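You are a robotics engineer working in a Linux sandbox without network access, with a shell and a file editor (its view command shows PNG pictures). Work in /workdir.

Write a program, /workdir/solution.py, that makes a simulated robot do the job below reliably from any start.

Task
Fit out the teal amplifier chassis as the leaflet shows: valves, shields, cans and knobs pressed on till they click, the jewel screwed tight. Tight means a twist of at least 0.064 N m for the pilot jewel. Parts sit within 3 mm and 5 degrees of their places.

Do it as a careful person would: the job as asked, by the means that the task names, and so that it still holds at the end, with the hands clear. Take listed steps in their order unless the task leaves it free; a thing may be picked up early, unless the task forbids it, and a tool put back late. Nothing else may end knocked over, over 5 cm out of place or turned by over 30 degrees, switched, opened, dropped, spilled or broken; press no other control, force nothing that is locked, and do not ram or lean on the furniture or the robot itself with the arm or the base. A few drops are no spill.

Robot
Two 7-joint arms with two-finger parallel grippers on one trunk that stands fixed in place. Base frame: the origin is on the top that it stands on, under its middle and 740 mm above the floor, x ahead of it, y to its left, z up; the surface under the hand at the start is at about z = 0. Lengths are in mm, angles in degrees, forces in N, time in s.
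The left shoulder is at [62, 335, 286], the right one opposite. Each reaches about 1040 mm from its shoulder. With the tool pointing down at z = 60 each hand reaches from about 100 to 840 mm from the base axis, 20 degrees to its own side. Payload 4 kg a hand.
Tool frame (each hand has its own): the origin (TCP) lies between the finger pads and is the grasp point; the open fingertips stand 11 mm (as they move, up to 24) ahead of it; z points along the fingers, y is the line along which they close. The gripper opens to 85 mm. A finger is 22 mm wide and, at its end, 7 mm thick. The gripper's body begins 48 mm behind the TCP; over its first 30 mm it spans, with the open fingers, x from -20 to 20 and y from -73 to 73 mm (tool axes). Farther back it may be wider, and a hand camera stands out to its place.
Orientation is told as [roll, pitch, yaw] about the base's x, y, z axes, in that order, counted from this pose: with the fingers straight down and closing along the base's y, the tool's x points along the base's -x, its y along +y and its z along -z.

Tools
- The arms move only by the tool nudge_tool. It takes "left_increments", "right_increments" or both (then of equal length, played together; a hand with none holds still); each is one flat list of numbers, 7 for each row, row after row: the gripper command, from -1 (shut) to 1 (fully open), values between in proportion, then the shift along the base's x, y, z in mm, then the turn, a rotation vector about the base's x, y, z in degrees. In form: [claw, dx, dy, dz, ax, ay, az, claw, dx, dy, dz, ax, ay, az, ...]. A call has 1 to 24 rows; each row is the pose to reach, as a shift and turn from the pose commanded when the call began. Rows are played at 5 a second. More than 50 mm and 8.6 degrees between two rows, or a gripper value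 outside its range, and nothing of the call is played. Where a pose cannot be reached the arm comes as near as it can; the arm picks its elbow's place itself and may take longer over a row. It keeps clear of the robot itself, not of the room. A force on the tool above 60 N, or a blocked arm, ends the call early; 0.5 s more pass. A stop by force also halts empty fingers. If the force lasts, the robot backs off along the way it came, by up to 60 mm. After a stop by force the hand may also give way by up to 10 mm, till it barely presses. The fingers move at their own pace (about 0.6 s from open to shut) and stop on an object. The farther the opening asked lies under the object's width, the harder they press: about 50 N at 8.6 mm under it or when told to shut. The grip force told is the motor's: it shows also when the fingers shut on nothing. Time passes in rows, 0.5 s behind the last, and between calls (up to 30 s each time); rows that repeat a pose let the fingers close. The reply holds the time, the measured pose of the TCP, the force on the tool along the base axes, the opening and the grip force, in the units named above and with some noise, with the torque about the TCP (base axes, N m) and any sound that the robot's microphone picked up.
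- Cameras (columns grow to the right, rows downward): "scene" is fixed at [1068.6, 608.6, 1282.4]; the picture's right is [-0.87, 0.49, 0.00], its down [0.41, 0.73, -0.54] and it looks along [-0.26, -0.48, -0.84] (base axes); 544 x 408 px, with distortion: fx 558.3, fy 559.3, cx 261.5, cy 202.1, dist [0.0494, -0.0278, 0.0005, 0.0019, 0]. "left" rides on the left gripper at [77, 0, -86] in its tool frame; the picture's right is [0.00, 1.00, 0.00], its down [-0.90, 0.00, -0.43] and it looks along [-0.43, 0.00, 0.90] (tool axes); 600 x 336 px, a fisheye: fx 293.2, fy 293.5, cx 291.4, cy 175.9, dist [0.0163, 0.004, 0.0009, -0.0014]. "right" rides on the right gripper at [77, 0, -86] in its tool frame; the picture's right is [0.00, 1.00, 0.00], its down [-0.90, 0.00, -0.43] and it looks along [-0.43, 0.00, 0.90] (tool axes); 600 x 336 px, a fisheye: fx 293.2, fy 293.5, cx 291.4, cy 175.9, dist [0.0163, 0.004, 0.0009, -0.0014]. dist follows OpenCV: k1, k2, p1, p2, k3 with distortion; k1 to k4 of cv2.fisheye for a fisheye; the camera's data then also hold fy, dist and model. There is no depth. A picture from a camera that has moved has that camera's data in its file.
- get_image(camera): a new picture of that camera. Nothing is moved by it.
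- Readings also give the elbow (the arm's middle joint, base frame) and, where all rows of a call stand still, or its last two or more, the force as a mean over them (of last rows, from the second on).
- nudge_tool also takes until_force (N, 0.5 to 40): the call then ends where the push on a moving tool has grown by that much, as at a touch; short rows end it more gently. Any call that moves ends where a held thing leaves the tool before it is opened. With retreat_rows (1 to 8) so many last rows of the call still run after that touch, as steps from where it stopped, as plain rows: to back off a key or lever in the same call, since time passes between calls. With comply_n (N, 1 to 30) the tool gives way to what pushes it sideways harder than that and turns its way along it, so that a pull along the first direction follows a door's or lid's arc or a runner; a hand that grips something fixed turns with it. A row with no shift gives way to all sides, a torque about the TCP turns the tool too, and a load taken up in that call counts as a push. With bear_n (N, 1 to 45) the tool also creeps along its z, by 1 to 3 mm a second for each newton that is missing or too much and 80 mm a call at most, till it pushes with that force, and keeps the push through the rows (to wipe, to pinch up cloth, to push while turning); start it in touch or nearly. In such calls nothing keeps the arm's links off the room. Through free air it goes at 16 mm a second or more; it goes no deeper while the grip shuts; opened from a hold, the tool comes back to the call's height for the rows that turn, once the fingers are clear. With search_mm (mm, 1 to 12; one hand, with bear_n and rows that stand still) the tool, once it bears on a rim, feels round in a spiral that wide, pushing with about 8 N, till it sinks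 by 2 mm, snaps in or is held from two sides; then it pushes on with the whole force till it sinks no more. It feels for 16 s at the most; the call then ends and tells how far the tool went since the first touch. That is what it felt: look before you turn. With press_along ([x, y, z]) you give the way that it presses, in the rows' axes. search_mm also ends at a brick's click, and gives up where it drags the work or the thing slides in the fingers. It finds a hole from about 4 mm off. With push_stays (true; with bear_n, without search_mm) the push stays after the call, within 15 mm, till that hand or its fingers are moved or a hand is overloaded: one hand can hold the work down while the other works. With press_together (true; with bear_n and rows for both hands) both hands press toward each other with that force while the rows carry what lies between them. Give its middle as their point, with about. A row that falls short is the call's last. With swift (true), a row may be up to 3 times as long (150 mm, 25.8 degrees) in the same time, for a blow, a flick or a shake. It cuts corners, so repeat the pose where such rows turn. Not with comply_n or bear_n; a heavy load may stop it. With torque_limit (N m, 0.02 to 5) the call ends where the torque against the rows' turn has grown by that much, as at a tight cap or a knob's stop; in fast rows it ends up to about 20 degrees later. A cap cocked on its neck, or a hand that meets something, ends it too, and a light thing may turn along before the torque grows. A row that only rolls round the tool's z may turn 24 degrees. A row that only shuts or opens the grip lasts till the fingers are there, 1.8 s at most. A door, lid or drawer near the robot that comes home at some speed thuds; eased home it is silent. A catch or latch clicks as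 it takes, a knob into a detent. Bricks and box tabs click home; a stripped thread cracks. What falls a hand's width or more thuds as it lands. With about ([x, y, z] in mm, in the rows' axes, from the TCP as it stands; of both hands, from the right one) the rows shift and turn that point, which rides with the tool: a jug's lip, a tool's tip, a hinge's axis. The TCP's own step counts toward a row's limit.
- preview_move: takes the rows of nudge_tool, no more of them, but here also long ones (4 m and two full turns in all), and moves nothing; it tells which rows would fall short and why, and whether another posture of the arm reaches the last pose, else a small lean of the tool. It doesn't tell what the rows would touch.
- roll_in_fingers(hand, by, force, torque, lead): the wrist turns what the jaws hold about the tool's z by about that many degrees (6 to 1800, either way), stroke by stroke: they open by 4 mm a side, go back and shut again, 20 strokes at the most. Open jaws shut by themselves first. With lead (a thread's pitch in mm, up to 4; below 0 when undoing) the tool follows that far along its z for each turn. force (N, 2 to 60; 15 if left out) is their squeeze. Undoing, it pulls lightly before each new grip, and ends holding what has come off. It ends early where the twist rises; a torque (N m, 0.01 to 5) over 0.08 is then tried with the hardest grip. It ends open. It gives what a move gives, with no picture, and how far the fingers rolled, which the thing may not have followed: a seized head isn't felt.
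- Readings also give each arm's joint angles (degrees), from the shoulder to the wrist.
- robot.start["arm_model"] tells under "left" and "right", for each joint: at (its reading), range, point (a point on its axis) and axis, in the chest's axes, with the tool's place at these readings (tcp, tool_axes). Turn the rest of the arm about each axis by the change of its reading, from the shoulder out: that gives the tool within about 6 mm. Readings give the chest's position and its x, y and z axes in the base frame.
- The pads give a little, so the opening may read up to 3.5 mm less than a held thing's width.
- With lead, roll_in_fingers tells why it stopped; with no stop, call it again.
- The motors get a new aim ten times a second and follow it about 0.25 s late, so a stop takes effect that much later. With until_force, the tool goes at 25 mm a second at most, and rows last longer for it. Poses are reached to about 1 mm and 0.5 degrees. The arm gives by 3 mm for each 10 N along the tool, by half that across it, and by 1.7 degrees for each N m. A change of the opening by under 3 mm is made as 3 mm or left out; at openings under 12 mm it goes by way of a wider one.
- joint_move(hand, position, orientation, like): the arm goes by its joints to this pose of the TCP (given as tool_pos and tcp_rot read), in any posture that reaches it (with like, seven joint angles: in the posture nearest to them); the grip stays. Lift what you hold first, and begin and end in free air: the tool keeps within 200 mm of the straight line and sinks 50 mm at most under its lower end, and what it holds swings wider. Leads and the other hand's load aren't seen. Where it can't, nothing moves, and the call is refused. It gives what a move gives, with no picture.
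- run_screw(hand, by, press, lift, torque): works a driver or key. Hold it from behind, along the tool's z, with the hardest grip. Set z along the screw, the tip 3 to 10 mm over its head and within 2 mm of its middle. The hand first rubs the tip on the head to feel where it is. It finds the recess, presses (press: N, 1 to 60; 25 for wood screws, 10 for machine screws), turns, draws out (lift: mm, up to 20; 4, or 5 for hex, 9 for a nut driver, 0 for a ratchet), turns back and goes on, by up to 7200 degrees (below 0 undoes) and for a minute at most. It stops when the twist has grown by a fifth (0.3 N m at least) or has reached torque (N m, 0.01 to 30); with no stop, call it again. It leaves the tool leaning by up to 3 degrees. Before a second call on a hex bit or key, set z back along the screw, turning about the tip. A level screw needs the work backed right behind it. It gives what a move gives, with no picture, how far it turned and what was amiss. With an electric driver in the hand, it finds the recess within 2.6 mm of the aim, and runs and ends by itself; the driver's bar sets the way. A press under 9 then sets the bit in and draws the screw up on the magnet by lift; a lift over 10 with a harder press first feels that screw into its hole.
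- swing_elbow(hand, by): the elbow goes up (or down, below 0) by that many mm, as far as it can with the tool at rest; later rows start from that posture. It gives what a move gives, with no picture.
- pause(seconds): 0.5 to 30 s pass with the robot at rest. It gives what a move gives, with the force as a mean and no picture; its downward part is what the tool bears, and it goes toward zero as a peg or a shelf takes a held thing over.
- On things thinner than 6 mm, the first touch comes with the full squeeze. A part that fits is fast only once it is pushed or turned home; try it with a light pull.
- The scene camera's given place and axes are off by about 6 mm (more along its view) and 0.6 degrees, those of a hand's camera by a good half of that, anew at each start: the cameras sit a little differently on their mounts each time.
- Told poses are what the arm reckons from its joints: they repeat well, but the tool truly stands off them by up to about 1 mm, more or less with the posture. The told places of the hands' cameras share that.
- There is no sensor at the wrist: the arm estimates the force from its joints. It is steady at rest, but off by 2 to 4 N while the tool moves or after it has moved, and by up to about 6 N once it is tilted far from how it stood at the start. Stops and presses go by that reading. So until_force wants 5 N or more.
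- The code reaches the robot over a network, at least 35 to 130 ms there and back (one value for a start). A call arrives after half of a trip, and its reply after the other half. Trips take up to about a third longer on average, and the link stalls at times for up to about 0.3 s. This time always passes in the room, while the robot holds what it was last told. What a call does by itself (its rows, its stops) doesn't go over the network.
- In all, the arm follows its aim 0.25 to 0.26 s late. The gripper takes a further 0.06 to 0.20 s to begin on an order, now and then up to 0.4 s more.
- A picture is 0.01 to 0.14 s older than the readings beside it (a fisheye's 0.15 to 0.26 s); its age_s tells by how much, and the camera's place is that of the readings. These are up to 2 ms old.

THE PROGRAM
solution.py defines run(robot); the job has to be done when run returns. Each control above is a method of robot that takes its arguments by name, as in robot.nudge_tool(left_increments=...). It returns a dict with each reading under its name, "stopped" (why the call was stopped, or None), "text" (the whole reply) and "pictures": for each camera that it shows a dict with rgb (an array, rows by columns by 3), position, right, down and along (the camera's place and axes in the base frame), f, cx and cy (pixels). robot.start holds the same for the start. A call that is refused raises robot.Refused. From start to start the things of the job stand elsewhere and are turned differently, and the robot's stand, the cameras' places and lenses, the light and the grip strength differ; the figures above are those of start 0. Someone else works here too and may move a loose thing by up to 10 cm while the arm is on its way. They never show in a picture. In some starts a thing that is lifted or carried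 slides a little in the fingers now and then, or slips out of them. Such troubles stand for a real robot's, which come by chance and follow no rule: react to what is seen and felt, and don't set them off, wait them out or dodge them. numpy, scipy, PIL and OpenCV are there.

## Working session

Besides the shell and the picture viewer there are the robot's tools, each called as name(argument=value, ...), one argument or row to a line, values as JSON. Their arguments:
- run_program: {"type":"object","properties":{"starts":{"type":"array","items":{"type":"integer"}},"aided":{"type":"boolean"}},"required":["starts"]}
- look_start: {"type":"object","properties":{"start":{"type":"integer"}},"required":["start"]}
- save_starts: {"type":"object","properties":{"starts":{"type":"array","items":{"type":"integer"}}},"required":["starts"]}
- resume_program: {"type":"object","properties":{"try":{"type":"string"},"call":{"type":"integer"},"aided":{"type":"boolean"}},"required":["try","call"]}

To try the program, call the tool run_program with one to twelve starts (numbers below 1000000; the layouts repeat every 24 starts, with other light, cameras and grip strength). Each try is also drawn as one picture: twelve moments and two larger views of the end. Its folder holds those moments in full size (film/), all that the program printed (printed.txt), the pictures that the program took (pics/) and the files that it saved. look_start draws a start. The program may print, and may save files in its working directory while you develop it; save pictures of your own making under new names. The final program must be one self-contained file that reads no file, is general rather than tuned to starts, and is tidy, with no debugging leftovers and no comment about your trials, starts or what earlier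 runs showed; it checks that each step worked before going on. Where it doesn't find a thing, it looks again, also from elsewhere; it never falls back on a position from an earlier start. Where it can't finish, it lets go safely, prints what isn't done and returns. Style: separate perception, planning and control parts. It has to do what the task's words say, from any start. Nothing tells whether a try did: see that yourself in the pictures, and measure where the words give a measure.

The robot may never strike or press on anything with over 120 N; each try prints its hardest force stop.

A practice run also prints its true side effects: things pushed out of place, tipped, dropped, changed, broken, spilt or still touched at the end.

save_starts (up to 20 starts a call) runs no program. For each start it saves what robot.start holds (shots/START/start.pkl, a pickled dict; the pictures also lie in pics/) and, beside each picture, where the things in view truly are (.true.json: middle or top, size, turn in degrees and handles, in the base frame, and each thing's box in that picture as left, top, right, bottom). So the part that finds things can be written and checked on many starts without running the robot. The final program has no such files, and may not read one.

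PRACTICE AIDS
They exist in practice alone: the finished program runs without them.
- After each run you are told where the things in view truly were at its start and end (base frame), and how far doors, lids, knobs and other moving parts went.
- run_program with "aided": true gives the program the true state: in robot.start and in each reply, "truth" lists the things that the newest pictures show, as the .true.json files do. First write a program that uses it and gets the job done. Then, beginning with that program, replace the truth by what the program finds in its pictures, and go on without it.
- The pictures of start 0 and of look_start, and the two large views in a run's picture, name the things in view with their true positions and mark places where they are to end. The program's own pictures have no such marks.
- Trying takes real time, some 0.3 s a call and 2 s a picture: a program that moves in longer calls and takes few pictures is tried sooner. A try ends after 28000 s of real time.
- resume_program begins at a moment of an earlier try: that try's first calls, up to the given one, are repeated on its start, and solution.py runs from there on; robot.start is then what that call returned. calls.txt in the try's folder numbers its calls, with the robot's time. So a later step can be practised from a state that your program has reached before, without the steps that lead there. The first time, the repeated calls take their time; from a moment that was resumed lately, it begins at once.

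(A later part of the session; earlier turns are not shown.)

View /workdir/tmp/a.png

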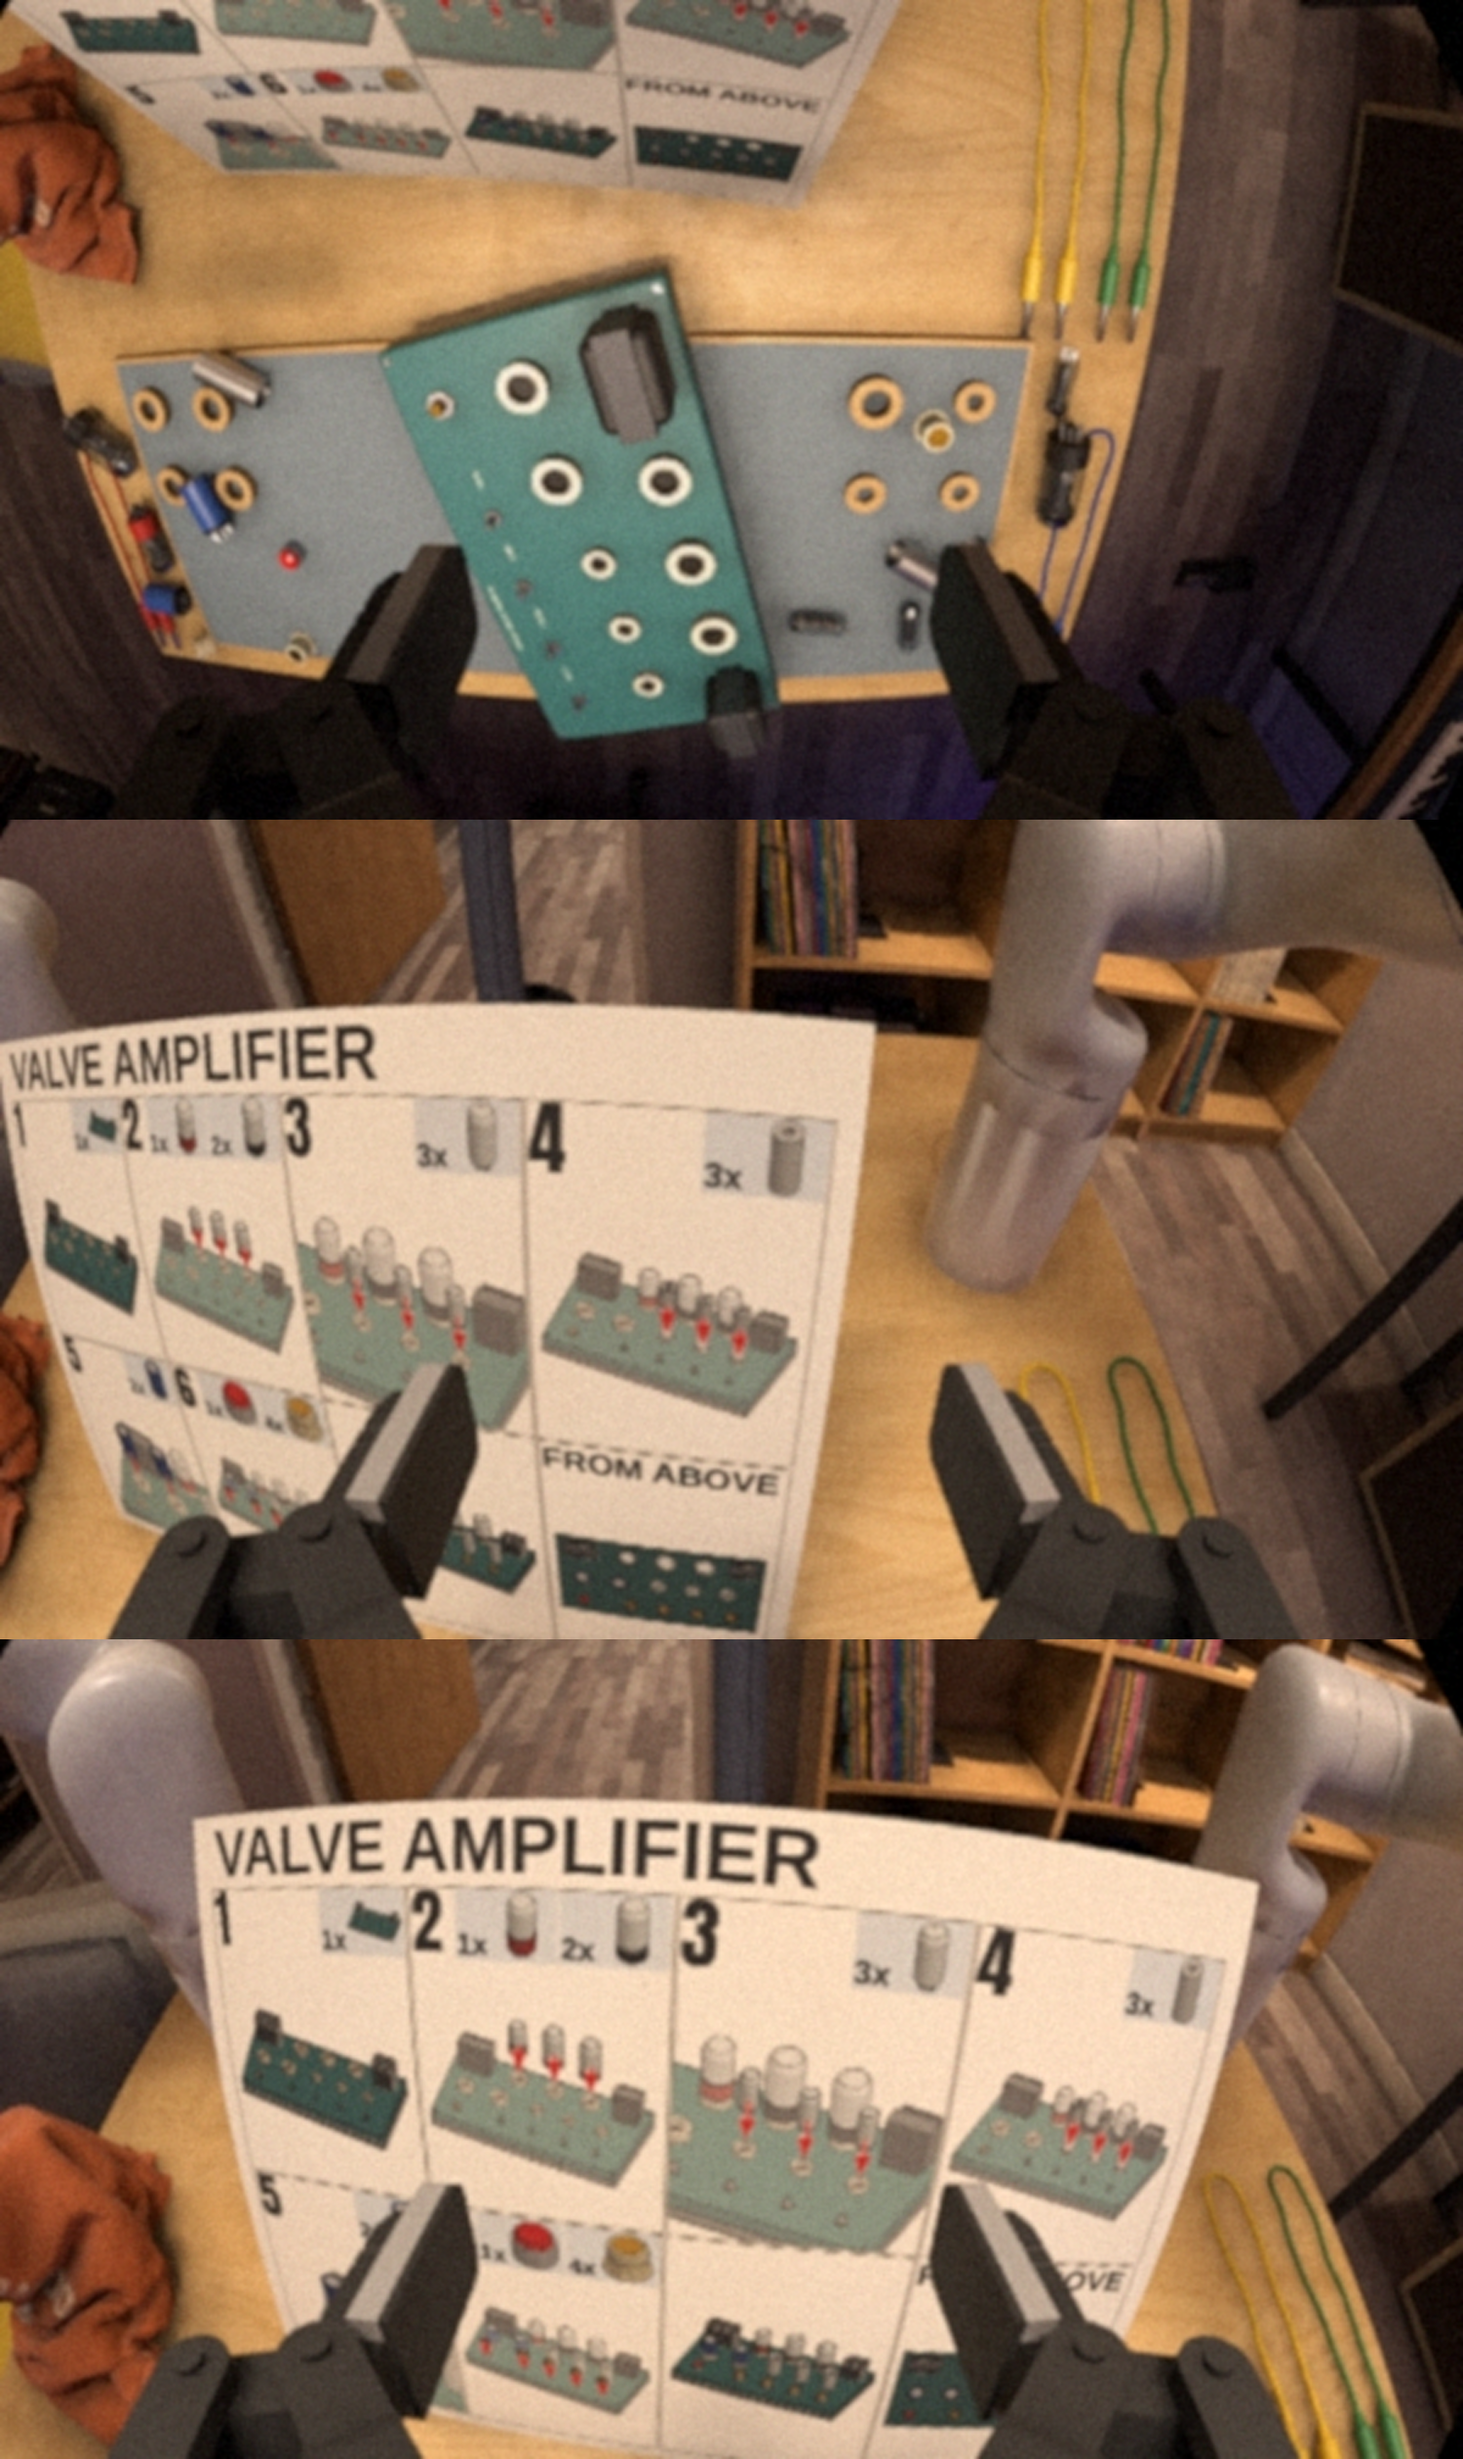

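View /workdir/runs/003_start0/film.png

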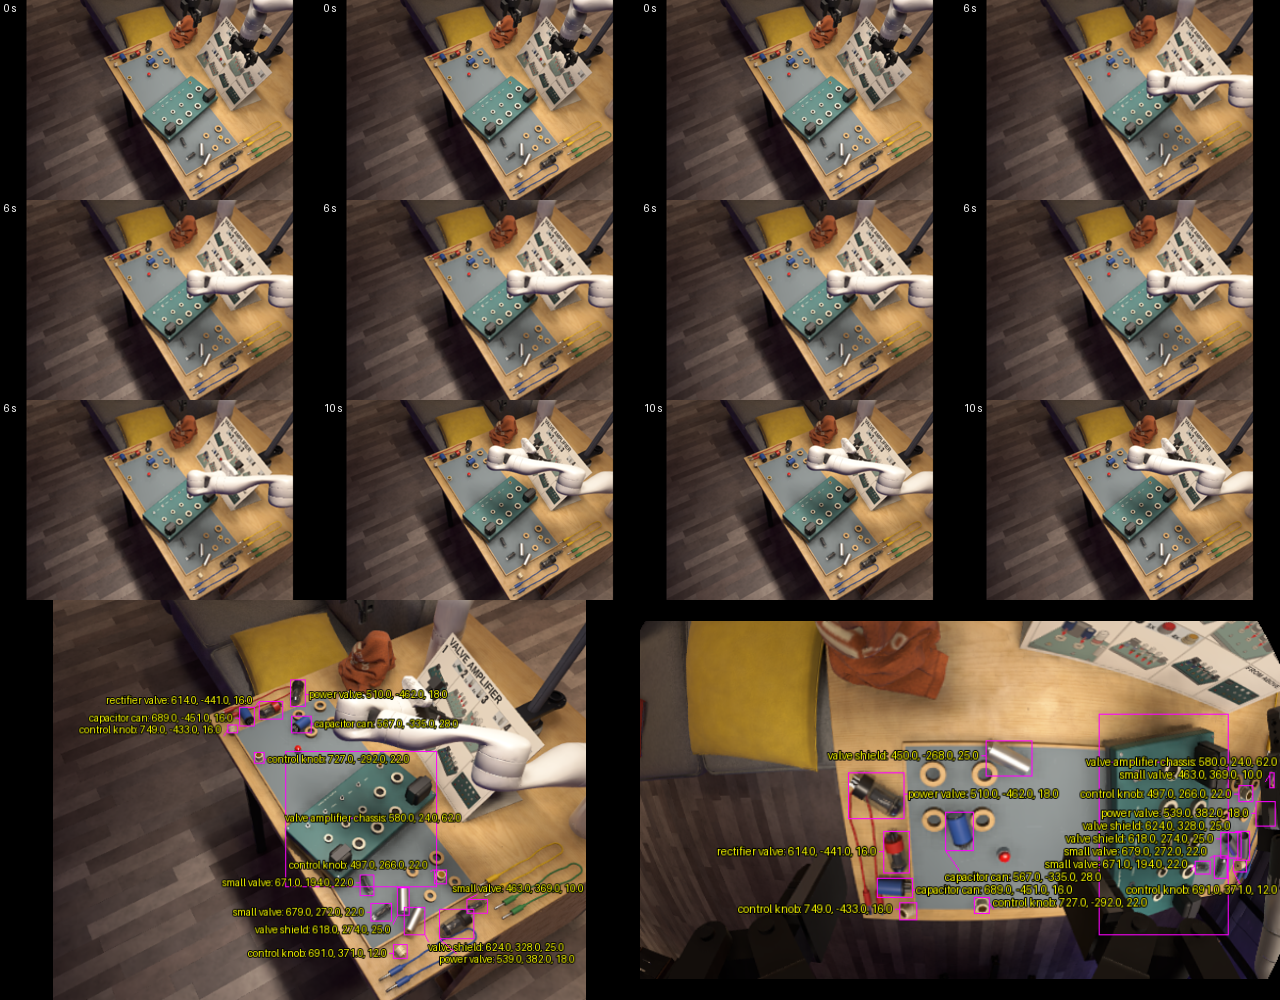

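```bash
mkdir -p /workdir/dev && cd /workdir && cat > dev/ex.py <<'E'
"""exploration helpers"""
import numpy as np, cv2, json, pickle
from scipy.spatial.transform import Rotation as Rot
R0=np.diag([-1.,1,-1])
def R_of(rpy): return Rot.from_euler('xyz',rpy,degrees=True).as_matrix()@R0
def rpy_of(R): return Rot.from_matrix(R@R0).as_euler('xyz',degrees=True)
def rot(ax,deg): return Rot.from_rotvec(np.radians(deg)*np.asarray(ax,float)/np.linalg.norm(ax)).as_matrix()
def unit(v): v=np.asarray(v,float); return v/np.linalg.norm(v)
CAMP=np.array([77,0,-86.]); CAMR=np.array([[0,1,0],[-0.903,0,-0.4298],[-0.4298,0,0.903]]).T
def look_pose(target,dist,yaw,pitch=0):
    R=rot([0,0,1],yaw)@rot([0,1,0],pitch)@R0
    c=np.asarray(target,float)-dist*(R@CAMR[:,2])
    return c-R@CAMP,R
class Hand:
    def __init__(s,robot,side):
        s.r=robot;s.side=side;s.last=robot.start;s.claw=1.
        s.p=np.array(s.last[side+'_tool_pos'],float);s.R=R_of(s.last[side+'_tcp_rot'])
    def upd(s,r,sync=True):
        s.last=r
        if sync: s.p=np.array(r[s.side+'_tool_pos'],float);s.R=R_of(r[s.side+'_tcp_rot'])
        return r
    def show(s,tag=''):
        r=s.last;k=s.side
        extra=[l for l in r['text'].split('\n') if not l.startswith(('left_','right_','chest','time'))]
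        print(tag,'t',r['time'],'p',r[k+'_tool_pos'],'rot',r[k+'_tcp_rot'],'F',r[k+'_force'],'w',r[k+'_width'],'g',r[k+'_gripper_force'],'stop',r['stopped'],extra)
    def jm(s,p,R,**k):
        s.upd(s.r.joint_move(hand=s.side,position=[float(v) for v in p],orientation=[float(v) for v in rpy_of(R)],**k))
        s.p=np.array(p,float);s.R=R
    def rows(s,rows,**k):
        return s.r.nudge_tool(**{s.side+'_increments':[float(v) for r in rows for v in r]},**k)
    def line(s,p,R=None,step=25,claw=None,hold=0,**k):
        R=s.R if R is None else R
        if claw is not None: s.claw=claw
        d=np.asarray(p,float)-s.p; rv=Rot.from_matrix(R@s.R.T).as_rotvec(degrees=True)
        n=int(max(1,np.ceil(np.linalg.norm(d)/step),np.ceil(np.linalg.norm(rv)/7)))
        if n+hold>24:
            s.line(s.p+d/2,Rot.from_rotvec(rv/2,degrees=True).as_matrix()@s.R,step); return s.line(p,R,step,hold=hold,**k)
        r=s.rows([[s.claw,*(d*min(i,n)/n),*(rv*min(i,n)/n)] for i in range(1,n+1+hold)],**k)
        s.upd(r,bool(r['stopped']) or bool(k))
        if not (r['stopped'] or k): s.p=np.array(p,float);s.R=R
        return r
    def grip(s,w,n=2):
        s.claw=w/42.5-1
        return s.upd(s.rows([[s.claw,0,0,0,0,0,0]]*n),False)
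    def pic(s,name=None,cam=None):
        cam=cam or s.side
        r=s.r.get_image(camera=cam); p=r['pictures'][cam]
        if name: pickle.dump(dict(p,last={k:v for k,v in s.last.items() if k not in('pictures',)},truth=r.get('truth')),open(name+'.pkl','wb'))
        return p
E
cat > solution.py <<'E'
import sys; sys.path.insert(0,'/workdir/dev')
from ex import *
def run(robot):
    L=Hand(robot,'left');H=Hand(robot,'right')
    L.jm([400,330,380],R0)
    def shot(h,name,t,d,yaw,pitch=0):
        p,R=look_pose(t,d,yaw,pitch)
        try: h.jm(p,R)
        except robot.Refused as e: print(name,'refused',e); return
        r=h.line(h.p); h.show(name); print(list(r['pictures']) if 'pictures' in r else None)
        h.pic(name)
    H.jm([450,-330,250],R0)
    shot(H,'pv',[510,-462,18],165,46,10)
    shot(H,'rv',[614,-441,16],160,7,10)
    shot(H,'cc',[567,-335,28],160,15,10)
    shot(H,'jewel',[632,-275,20],150,0,0)
    shot(H,'knob',[727,-292,22],150,0,-10)
    shot(H,'sh',[450,-268,25],160,63,10)
    H.jm([450,-230,250],R0)
    shot(H,'ch1',[480,-50,55],190,13,20)
    shot(H,'ch2',[600,-40,55],190,13,0)
    H.jm([450,-130,300],R0)
    for i,(pos,ori) in enumerate((([330,-110,240],[0,60,0]),([370,-60,170],[0,45,0]),([360,0,170],[0,45,15]))):
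        try: H.jm(pos,R_of(ori)); H.line(H.p); H.pic('leaf%d'%i)
        except robot.Refused as e: print('refused',e)
    shot(L,'sv',[671,194,22],150,-10,0)
    shot(L,'sv2',[679,272,22],150,7,0)
    shot(L,'kn2',[691,371,12],150,0,0)
E
```

```text
(no output)
```

run_program(
  starts=[0],
)

```text
start 0: the program ran to its end; ended at 77 s after 46 calls; force stops 0; side effects: none; picture: runs/004_start0/film.png
truly, at the start (base frame, mm): valve amplifier chassis middle [580.0, 24.0, 62.0], turned 13.0 degrees; small valve middle [463.0, 369.0, 10.0], turned 87.0 degrees; small valve middle [671.0, 194.0, 22.0], turned 172.0 degrees; small valve middle [679.0, 272.0, 22.0], turned 97.0 degrees; valve shield middle [618.0, 274.0, 25.0], turned 146.0 degrees; valve shield middle [624.0, 328.0, 25.0], turned -59.0 degrees; valve shield middle [450.0, -268.0, 25.0], turned 153.0 degrees; power valve middle [510.0, -462.0, 18.0], turned 136.0 degrees; power valve middle [539.0, 382.0, 18.0], turned 92.0 degrees; rectifier valve middle [614.0, -441.0, 16.0], turned -83.0 degrees; capacitor can middle [567.0, -335.0, 28.0], turned -75.0 degrees; capacitor can middle [689.0, -451.0, 16.0], turned -179.0 degrees; control knob middle [749.0, -433.0, 16.0], turned -127.0 degrees; control knob middle [727.0, -292.0, 22.0], turned -12.0 degrees; control knob middle [497.0, 266.0, 22.0], turned 31.0 degrees; control knob middle [691.0, 371.0, 12.0], turned -179.0 degrees
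truly, at the end (base frame, mm): valve amplifier chassis middle [580.0, 24.0, 62.0], turned 13.0 degrees; small valve middle [671.0, 194.0, 22.0], turned 172.0 degrees; small valve middle [679.0, 272.0, 22.0], turned 97.0 degrees; valve shield middle [618.0, 274.0, 25.0], turned 146.0 degrees; valve shield middle [624.0, 328.0, 25.0], turned -59.0 degrees; valve shield middle [450.0, -268.0, 25.0], turned 153.0 degrees; power valve middle [510.0, -462.0, 18.0], turned 136.0 degrees; power valve middle [539.0, 382.0, 18.0], turned 92.0 degrees; rectifier valve middle [614.0, -441.0, 16.0], turned -83.0 degrees; capacitor can middle [567.0, -335.0, 28.0], turned -75.0 degrees; capacitor can middle [689.0, -451.0, 16.0], turned -179.0 degrees; control knob middle [749.0, -433.0, 16.0], turned -127.0 degrees; control knob middle [727.0, -292.0, 22.0], turned -12.0 degrees; control knob middle [497.0, 266.0, 22.0], turned 31.0 degrees; control knob middle [691.0, 371.0, 12.0], turned -179.0 degrees; pilot jewel middle [616.0, -261.0, 23.0], turned 101.0 degrees
pv t 20.3 p [521.6, -450.1, 78.6] rot [-0.2, 10.0, 46.1] F [0.9, 0.5, 2.1] w 85.2 g 0.1 stop None ["right joints allow a turn about the tool's z of: [100.0, -350.0]"]
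[]
rv t 24.2 p [632.1, -438.7, 72.1] rot [-0.1, 9.9, 6.8] F [0.3, -0.8, 2.2] w 85.2 g 0.1 stop None ["right joints allow a turn about the tool's z of: [40.0, -360.0]"]
[]
cc t 26.7 p [584.5, -330.0, 84.2] rot [0.0, 10.3, 14.9] F [-0.3, -2.8, 0.2] w 85.2 g 0.1 stop None ["right joints allow a turn about the tool's z of: [50.0, -360.0]"]
[]
jewel t 29.1 p [644.7, -274.8, 69.4] rot [-0.1, 0.1, 0.1] F [-0.3, -0.7, 0.7] w 85.2 g 0.0 stop None ["right joints allow a turn about the tool's z of: [30.0, -360.0]"]
[]
knob t 31.1 p [730.7, -292.0, 73.4] rot [0.0, -10.0, 0.2] F [-0.7, -0.4, 1.6] w 85.2 g 0.1 stop None ["right joints allow a turn about the tool's z of: [20.0, -360.0]"]
[]
sh t 34.6 p [458.5, -251.7, 80.9] rot [0.2, 9.9, 63.1] F [-0.3, -1.8, 1.9] w 85.2 g 0.1 stop None ["right joints allow a turn about the tool's z of: [100.0, -360.0]"]
[]
ch1 t 41.6 p [503.9, -43.8, 136.5] rot [0.1, 20.1, 13.1] F [1.9, -1.2, 1.8] w 85.2 g 0.1 stop None ["right joints allow a turn about the tool's z of: [10.0, -360.0]"]
[]
ch2 t 44.1 p [595.1, -41.5, 140.8] rot [0.2, 0.0, 13.1] F [-0.4, -1.7, 0.4] w 85.2 g 0.0 stop None ["right joints allow a turn about the tool's z of: [10.0, -360.0]"]
[]
sv t 72.6 p [684.2, 196.0, 78.7] rot [-1.4, -0.6, -10.4] F [-5.6, 7.9, 12.8] w 85.6 g 0.7 stop None ["left joints allow a turn about the tool's z of: [30.0, -330.0]"]
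[]
sv2 t 74.8 p [691.7, 273.6, 71.2] rot [0.1, 0.2, 6.9] F [0.2, -0.2, 0.5] w 85.2 g 0.1 stop None ["left joints allow a turn about the tool's z of: [40.0, -330.0]"]
[]
kn2 t 77.3 p [703.5, 371.0, 61.7] rot [-0.2, -0.1, 0.3] F [0.4, 0.7, 0.4] w 85.2 g 0.1 stop None ["left joints allow a turn about the tool's z of: [20.0, -350.0]"]
[]
```

```bash
cd /workdir && cat > tmp/vp.py <<'E'
import sys,pickle,cv2,numpy as np,argparse
a=argparse.ArgumentParser();a.add_argument('p',nargs='+');a.add_argument('-o',default='tmp/a.png');a.add_argument('-s',type=float,default=2);a.add_argument('-c',type=int,default=2);a.add_argument('--crop',type=int,nargs=4);a.add_argument('-g',type=float,default=1)
a=a.parse_args();ims=[]
for p in a.p:
    im=pickle.load(open(p,'rb'))['rgb'][...,::-1] if p.endswith('pkl') else cv2.imread(p)
    if a.crop: im=im[a.crop[1]:a.crop[3],a.crop[0]:a.crop[2]]
    im=(255*(im/255.)**a.g).astype(np.uint8)
    im=cv2.resize(im,None,fx=a.s,fy=a.s,interpolation=cv2.INTER_CUBIC if a.s>1 else cv2.INTER_AREA)
    cv2.putText(im,p.split('/')[-1][:-4],(3,14),0,0.5,(0,255,255),1);ims.append(im)
h=max(i.shape[0] for i in ims);w=max(i.shape[1] for i in ims)
M=np.zeros(((len(ims)+a.c-1)//a.c*h,a.c*w,3),np.uint8)
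for k,i in enumerate(ims): M[k//a.c*h:k//a.c*h+i.shape[0],k%a.c*w:k%a.c*w+i.shape[1]]=i
cv2.imwrite(a.o,M)
E
cd runs/004_start0; python3 ../../tmp/vp.py {pv,rv,cc,jewel,knob,sh,sv,sv2,kn2}.pkl --crop 190 96 400 256 -s 2.6 -c 3 -g 0.8 -o ../../tmp/a.png;  python3 ../../tmp/vp.py ch1.pkl ch2.pkl leaf*.pkl -s 1.6 -c 2 -o ../../tmp/b.png
```

```text
(no output)
```

View /workdir/tmp/a.png

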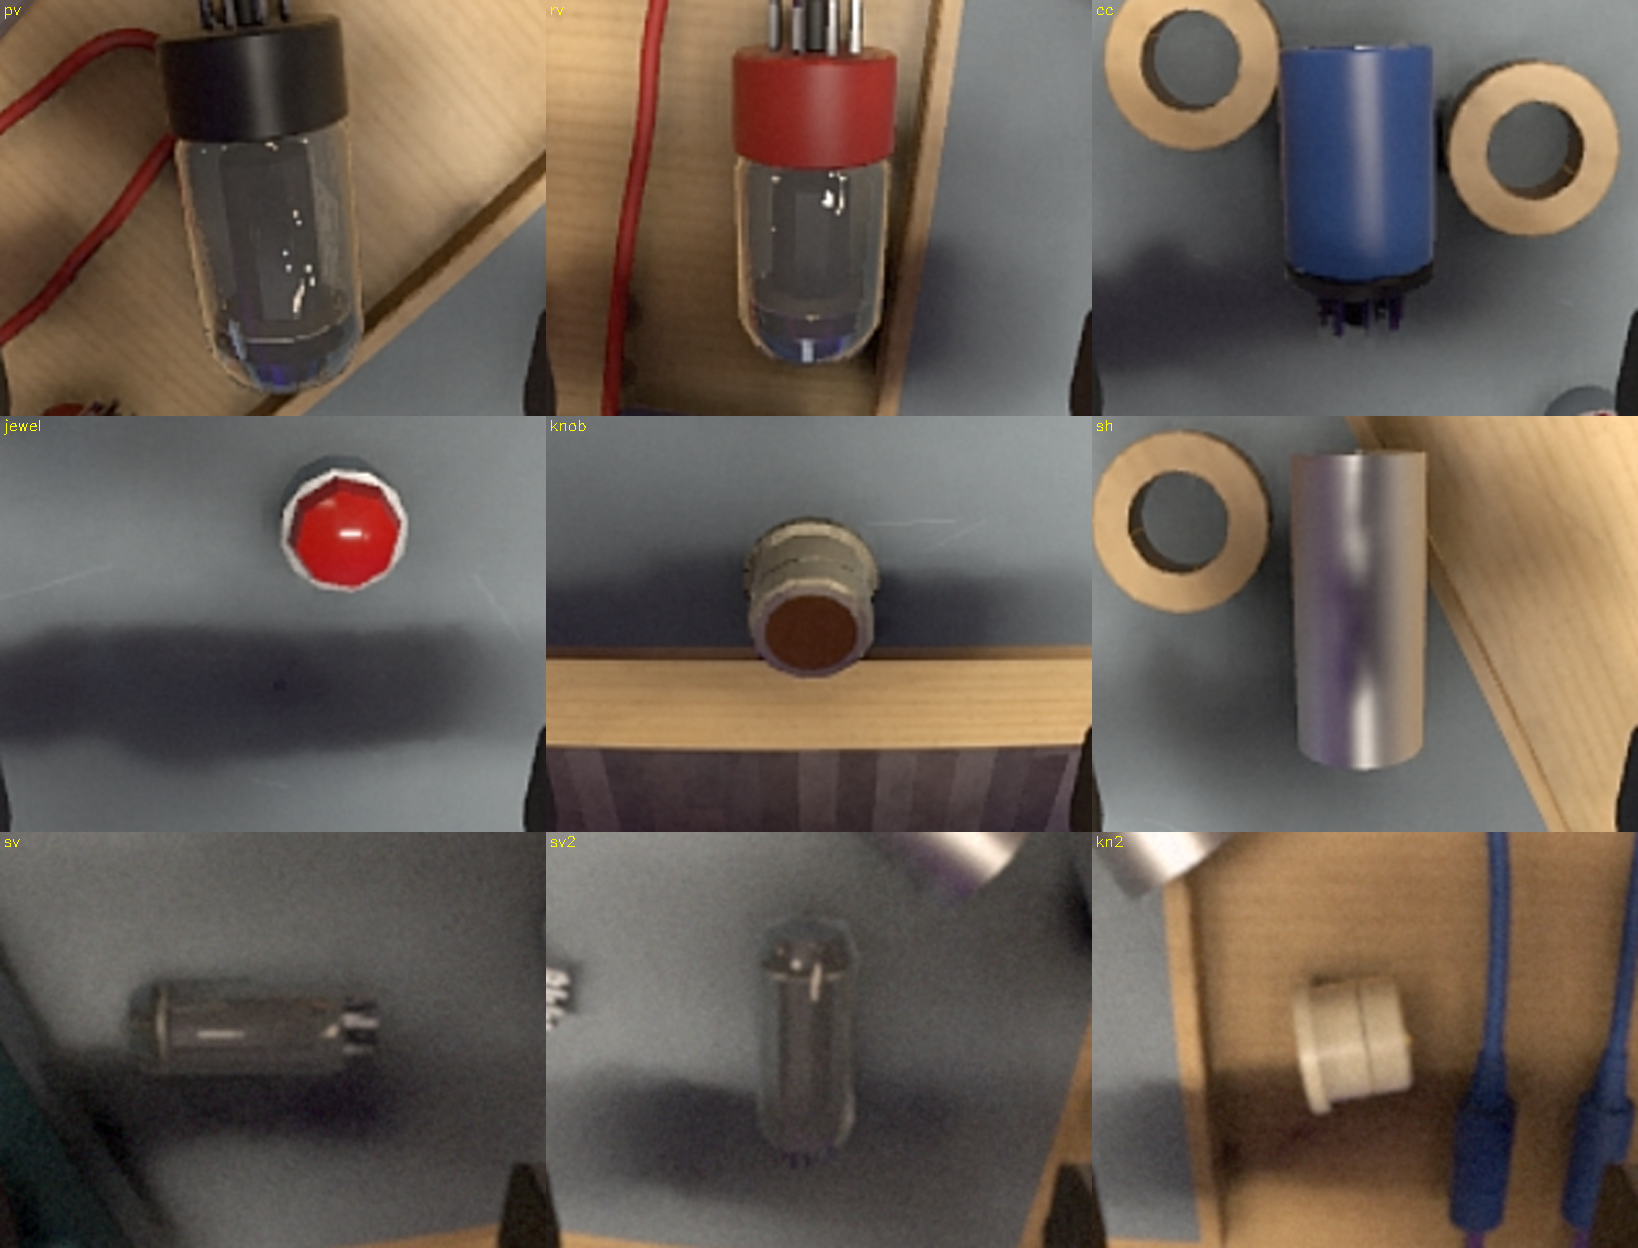

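View /workdir/tmp/b.png

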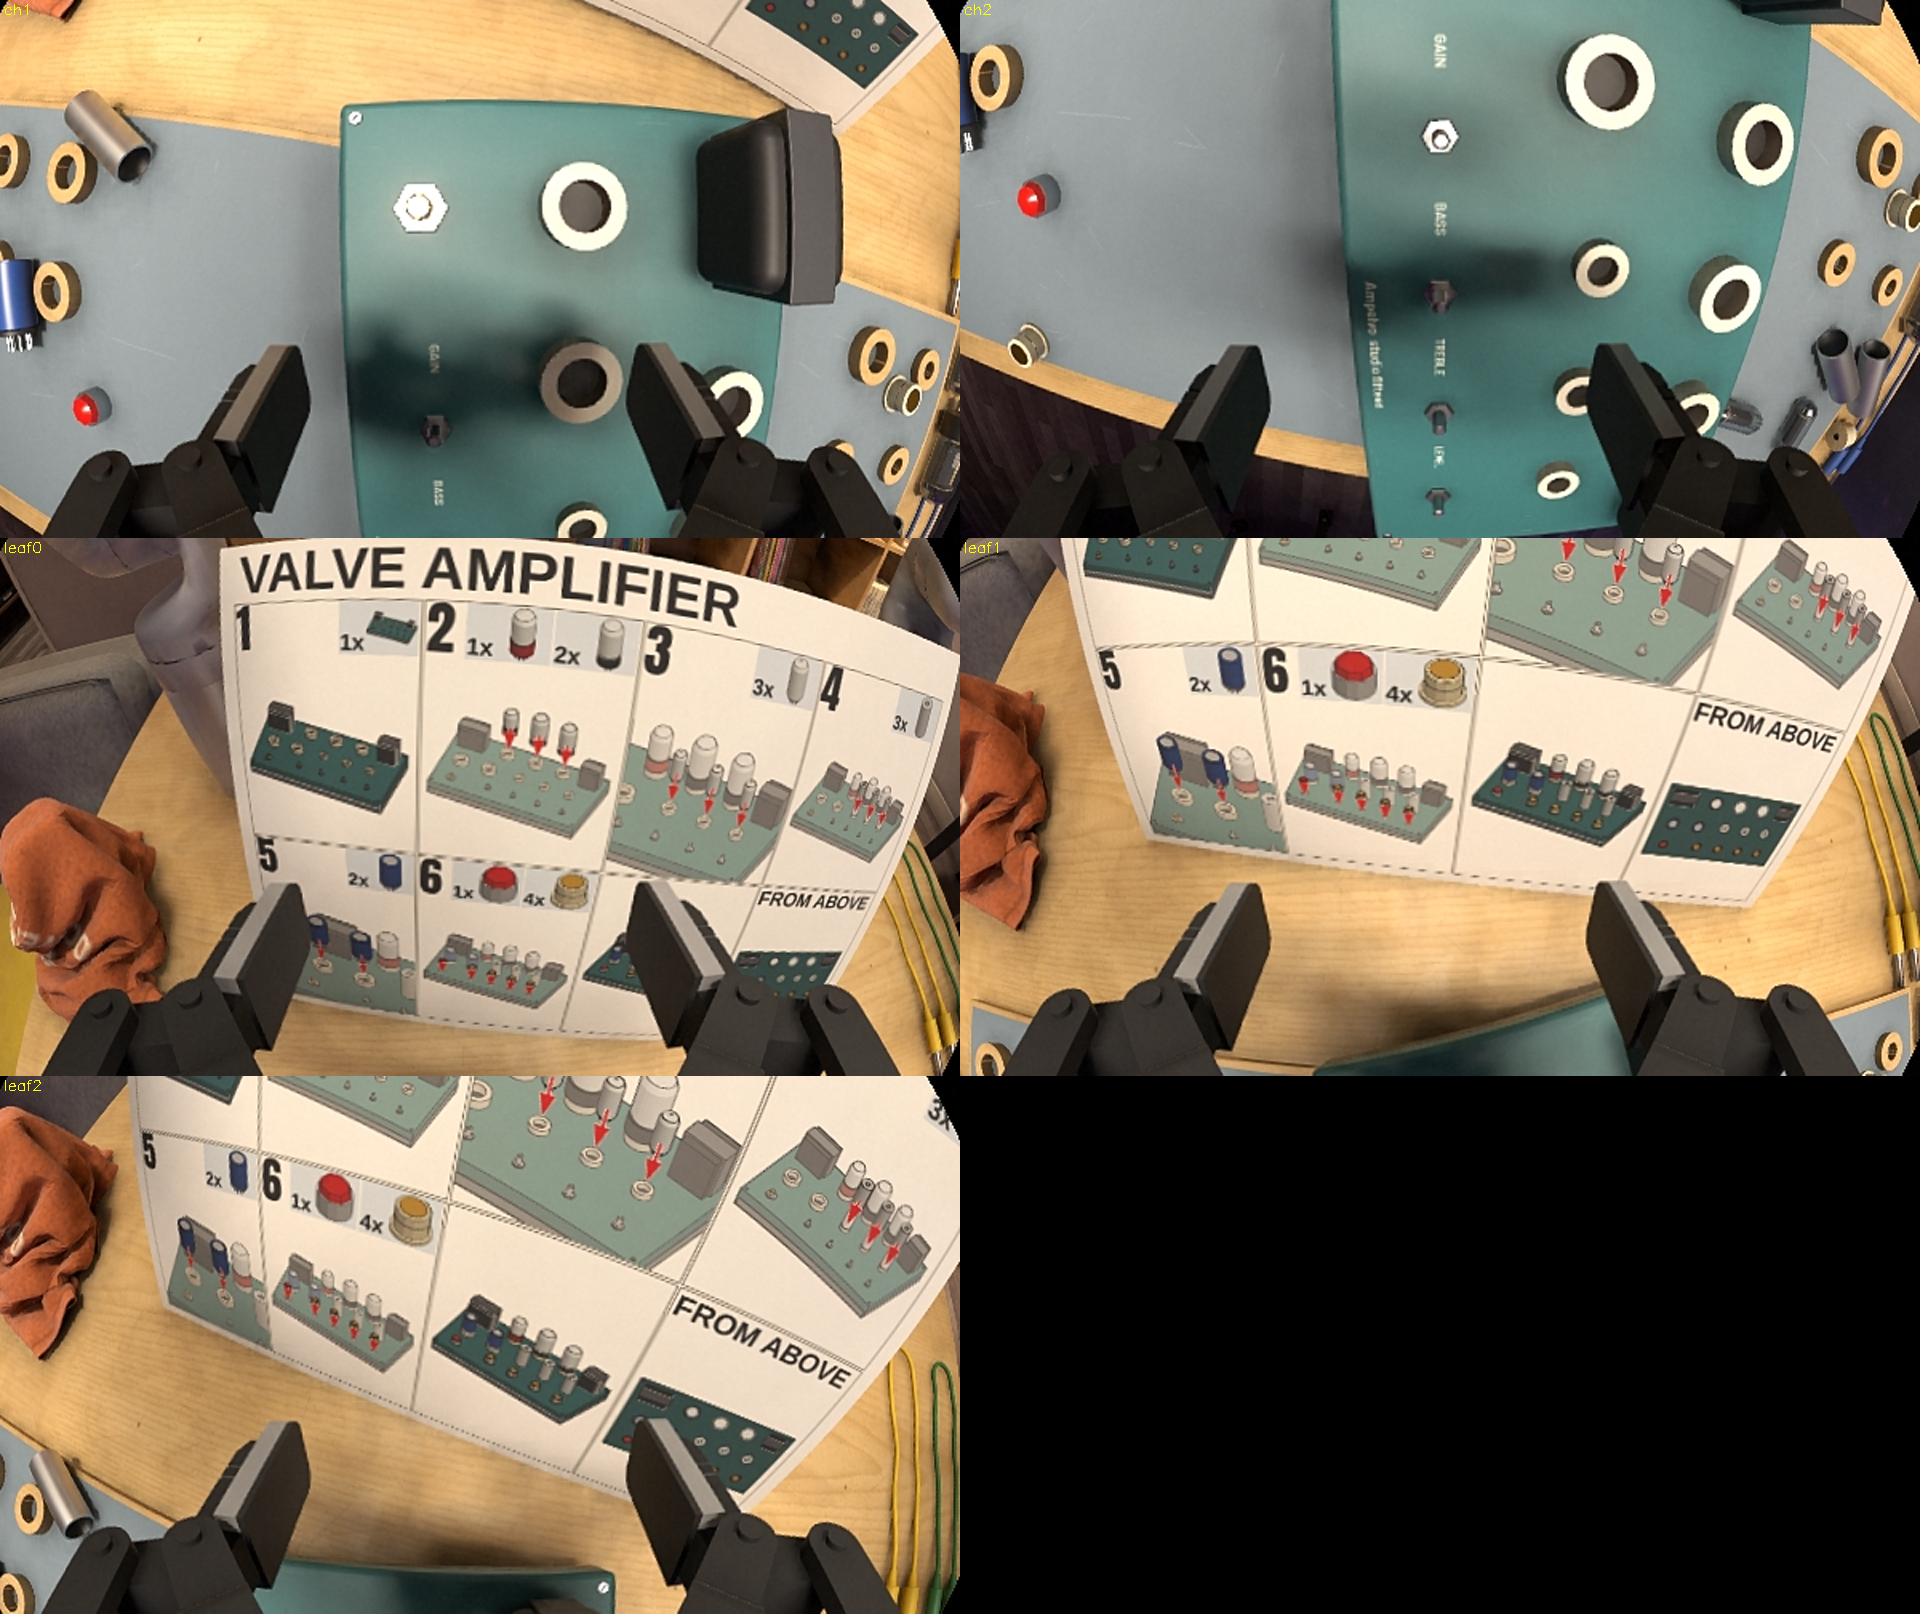

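```bash
cd /workdir && cat > dev/cam.py <<'E'
import numpy as np, cv2
class Cam:
    def __init__(s,p):
        s.rgb=p['rgb'];s.pos=np.array(p['position'],float)
        R=np.array([p['right'],p['down'],p['along']],float).T
        u,_,v=np.linalg.svd(R);s.R=u@v
        s.f=np.array([p['f'],p['fy']]);s.c=np.array([p['cx'],p['cy']]);s.d=np.array(p['dist'],float);s.fish=p['model']=='fisheye'
    def proj(s,P):
        q=(np.asarray(P,float)-s.pos)@s.R
        if s.fish:
            r=np.hypot(q[...,0],q[...,1])+1e-9;t=np.arctan2(r,q[...,2]);t2=t*t;k=s.d
            td=t*(1+t2*(k[0]+t2*(k[1]+t2*(k[2]+t2*k[3]))))
            return q[...,:2]*(td/r)[...,None]*s.f+s.c
        x=q[...,0]/q[...,2];y=q[...,1]/q[...,2];r2=x*x+y*y;k1,k2,p1,p2,k3=s.d
        g=1+r2*(k1+r2*(k2+r2*k3))
        return np.stack([x*g+2*p1*x*y+p2*(r2+2*x*x),y*g+p1*(r2+2*y*y)+2*p2*x*y],-1)*s.f+s.c
    def ray(s,uv):
        m=(np.asarray(uv,float)-s.c)/s.f
        if s.fish:
            td=np.linalg.norm(m,axis=-1)+1e-9;t=td.copy();k=s.d
            for _ in range(6):
                t2=t*t;t=td/(1+t2*(k[0]+t2*(k[1]+t2*(k[2]+t2*k[3]))))
            q=np.concatenate([m*(np.sin(t)/td)[...,None],np.cos(t)[...,None]],-1)
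        else:
            q=cv2.undistortPoints(m.reshape(-1,1,2),np.eye(3),s.d).reshape(m.shape)
            q=np.concatenate([q,np.ones(q.shape[:-1]+(1,))],-1);q/=np.linalg.norm(q,axis=-1,keepdims=True)
        return q@s.R.T
    def plane(s,uv,z):
        d=s.ray(uv);return s.pos+d*((z-s.pos[2])/d[...,2])[...,None]
E
cat > tmp/geo1.py <<'E'
import sys; sys.path.insert(0,'/workdir/dev')
from cam import *; from ex import *
ims=[]
for z in (50,58):
  acc=0;wt=0
  for s in range(24):
    d=pickle.load(open(f'shots/{s}/start.pkl','rb'))
    ch=json.load(open(f'shots/{s}/pics/000_scene.true.json'))['things'][0]
    for c in ('left','right'):
        C=Cam(d['pictures'][c])
        gx,gy=np.meshgrid(np.arange(-200,200,.5),np.arange(110,-110,-.5))
        P=np.stack([gx,gy,gx*0],-1)@rot([0,0,1],ch['yaw']).T+[ch['centre'][0],ch['centre'][1],z]
        uv=C.proj(P).astype('f4')
        w=((uv[...,1]>0)&(uv[...,1]<215)&(uv[...,0]>0)&(uv[...,0]<599))[...,None]
        acc=acc+w*cv2.remap(C.rgb,uv,None,cv2.INTER_LINEAR).astype(float);wt=wt+w
  im=(acc/np.maximum(wt,1)).astype('u1')[...,::-1].copy()
  ims.append(im)
  g=im.min(-1); n,l,st,ce=cv2.connectedComponentsWithStats((g>120).astype('u1'))
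  print(z,[(round(c[0]/2-200,1),round(110-c[1]/2,1),int(a[2]/2)) for c,a in zip(ce.tolist(),st) if 60<a[4]<9000])
cv2.imwrite('tmp/a.png',np.hstack(ims))
E
python3 tmp/geo1.py; python3 - <<'E'
import pickle,numpy as np
for s in range(0,24,3):
    d=pickle.load(open(f'/workdir/shots/{s}/start.pkl','rb'))
    print(s,d['left_tool_pos'],d['right_tool_pos'],d['left_tcp_rot'],[ (p['f'],p['cx'],p['cy'],p['rgb'].shape[:2],p['model']) for p in d['pictures'].values()],d['pictures']['scene']['position'],d['chest position'])
E
```

```text
50 [(-46.1, 59.7, 35), (19.6, 58.8, 29), (96.8, 72.8, 6), (83.9, 66.4, 10), (64.2, 52.9, 14), (-75.9, 52.3, 8), (90.5, 46.8, 23), (-76.8, 13.7, 5), (5.7, 0.7, 21), (-63.0, -11.0, 34), (123.5, -4.1, 29), (64.5, 1.2, 16), (-134.4, -12.4, 35), (50.3, -1.4, 4), (62.2, -12.0, 7), (-137.5, -65.1, 22), (136.0, -63.4, 5), (20.2, -89.4, 16), (42.0, -89.8, 17), (60.0, -89.8, 18)]
58 [(-52.6, 61.1, 44), (12.3, 59.9, 38), (81.9, 72.9, 20), (78.1, 53.3, 40), (-78.2, 12.6, 10), (0.2, 1.9, 28), (60.8, 1.1, 25), (123.8, 1.0, 27), (-139.1, -8.3, 41), (-68.6, -7.8, 41), (-138.8, -66.2, 21), (-46.7, -60.0, 6), (-79.7, -61.9, 12), (-19.0, -62.3, 12), (43.0, -62.6, 10), (-52.0, -65.0, 5), (14.7, -65.9, 6), (19.9, -90.7, 25), (54.0, -90.8, 36), (-176.2, -92.0, 4), (178.3, -93.7, 6)]
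0 [362.1, 103.6, 380.7] [403.0, -220.8, 365.6] [0.0, 0.1, 0.0] [(558.3, 261.5, 202.1, (408, 544), 'radial'), (293.2, 291.4, 175.9, (336, 600), 'fisheye'), (293.2, 291.4, 175.9, (336, 600), 'fisheye')] [1068.6  608.6 1282.4] [0.1, -0.1, 285.6]
3 [433.5, 153.1, 287.5] [465.9, -280.8, 351.6] [0.0, 0.0, 0.0] [(397.1, 261.5, 202.1, (408, 544), 'radial'), (293.2, 291.4, 175.9, (336, 600), 'fisheye'), (293.2, 291.4, 175.9, (336, 600), 'fisheye')] [ 884.4 -752.1  736.9] [-0.1, -0.0, 285.7]
6 [435.6, 148.5, 279.2] [489.4, -236.2, 313.7] [0.0, 0.0, 0.0] [(468.8, 261.5, 202.1, (408, 544), 'radial'), (293.2, 291.4, 175.9, (336, 600), 'fisheye'), (293.2, 291.4, 175.9, (336, 600), 'fisheye')] [1263.5 -484.3  759.8] [-0.1, -0.0, 285.7]
9 [504.2, 202.8, 275.4] [421.3, -184.3, 347.5] [0.0, 0.0, 0.0] [(558.3, 261.5, 202.1, (408, 544), 'radial'), (293.2, 291.4, 175.9, (336, 600), 'fisheye'), (293.2, 291.4, 175.9, (336, 600), 'fisheye')] [1192.6 -676.9 1164.4] [0.1, 0.1, 285.9]
12 [429.2, 164.9, 343.2] [467.5, -277.8, 324.3] [0.0, 0.0, 0.0] [(458.5, 261.5, 202.1, (408, 544), 'radial'), (293.2, 291.4, 175.9, (336, 600), 'fisheye'), (293.2, 291.4, 175.9, (336, 600), 'fisheye')] [1051.1  476.8  885.6] [-0.0, -0.0, 285.9]
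15 [438.1, 138.7, 319.8] [393.6, -238.0, 365.4] [0.0, 0.1, 0.0] [(401.5, 261.5, 202.1, (408, 544), 'radial'), (293.2, 291.4, 175.9, (336, 600), 'fisheye'), (293.2, 291.4, 175.9, (336, 600), 'fisheye')] [1087.7  609.   807. ] [-0.1, -0.0, 285.9]
18 [432.1, 158.3, 367.4] [497.6, -219.2, 310.7] [0.0, 0.0, 0.0] [(524.2, 261.5, 202.1, (408, 544), 'radial'), (293.2, 291.4, 175.9, (336, 600), 'fisheye'), (293.2, 291.4, 175.9, (336, 600), 'fisheye')] [1029.1 -803.  1186.6] [-0.2, -0.0, 285.9]
21 [535.4, 91.0, 295.6] [403.5, -220.0, 351.2] [0.1, 0.0, -0.1] [(426.8, 261.5, 202.1, (408, 544), 'radial'), (293.2, 291.4, 175.9, (336, 600), 'fisheye'), (293.2, 291.4, 175.9, (336, 600), 'fisheye')] [1090.1  534.1  849. ] [-0.0, -0.1, 285.9]
```

View /workdir/tmp/a.png

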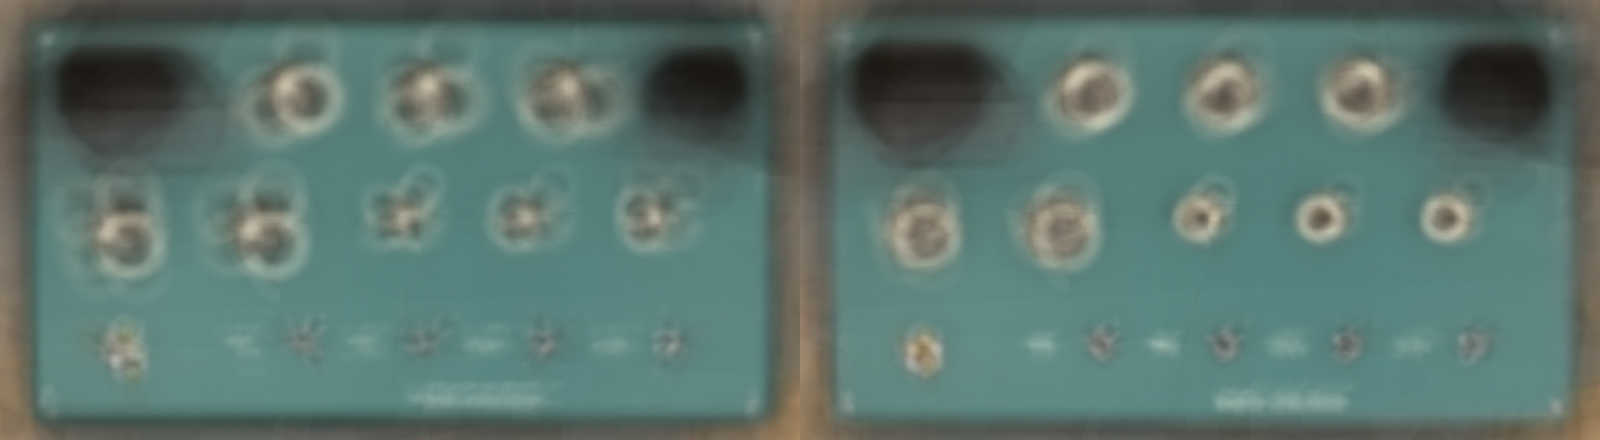

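```bash
cd /workdir && cat > solution.py <<'E'
import sys; sys.path.insert(0,'/workdir/dev')
from ex import *
def run(robot):
    L=Hand(robot,'left');H=Hand(robot,'right')
    L.jm([400,380,380],R0)
    def shot(h,name,t,d,yaw,pitch=0):
        p,R=look_pose(t,d,yaw,pitch)
        try: h.jm(p,R)
        except robot.Refused as e: print(name,'refused',e); return
        r=h.line(h.p); h.show(name)
        h.pic(name)
    k=0
    for t in ([500,0,60],[600,20,60],[680,40,60]):
        for yaw,pitch in ((0,15),(90,10),(-90,10),(180,25),(45,-20),(-45,30)):
            shot(H,'c%02d'%k,t,235,yaw,pitch);k+=1
    for t in ([500,-350,12],):
        for yaw,pitch in ((0,15),(90,10),(-90,10),(20,-20)):
            shot(H,'r%02d'%k,t,235,yaw,pitch);k+=1
    H.jm([450,-330,300],R0)
    # the left hand's camera looks at the right gripper
    H.jm([500,-40,250],R_of([0,0,-90]))
    for i,w in enumerate((85,40,20)):
        H.grip(w,4)
        if i==0:
            R=R_of([-65,0,0])@rot([0,0,1],90)
            c=np.array([500,220,330.]);d=np.array([0,-1,0.])
            R=np.array([[-1,0,0],[0,0,-1],[0,-1,0]]).T@np.eye(3)
            Rc=np.array([[-1,0,0],[0,0,-1],[0,-1,0.]]).T
            R=Rc@CAMR.T; u,_,v=np.linalg.svd(R);R=u@v
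            try: L.jm(c-R@CAMP,R); L.line(L.p); L.show('L')
            except robot.Refused as e: print(e)
        H.show('H');H.pic('g%d'%i,'left');H.pic('f%d'%i)
    H.jm([500,-40,250],R_of([0,0,0]));H.line(H.p);H.pic('g3','left')
E
```

```text
(no output)
```

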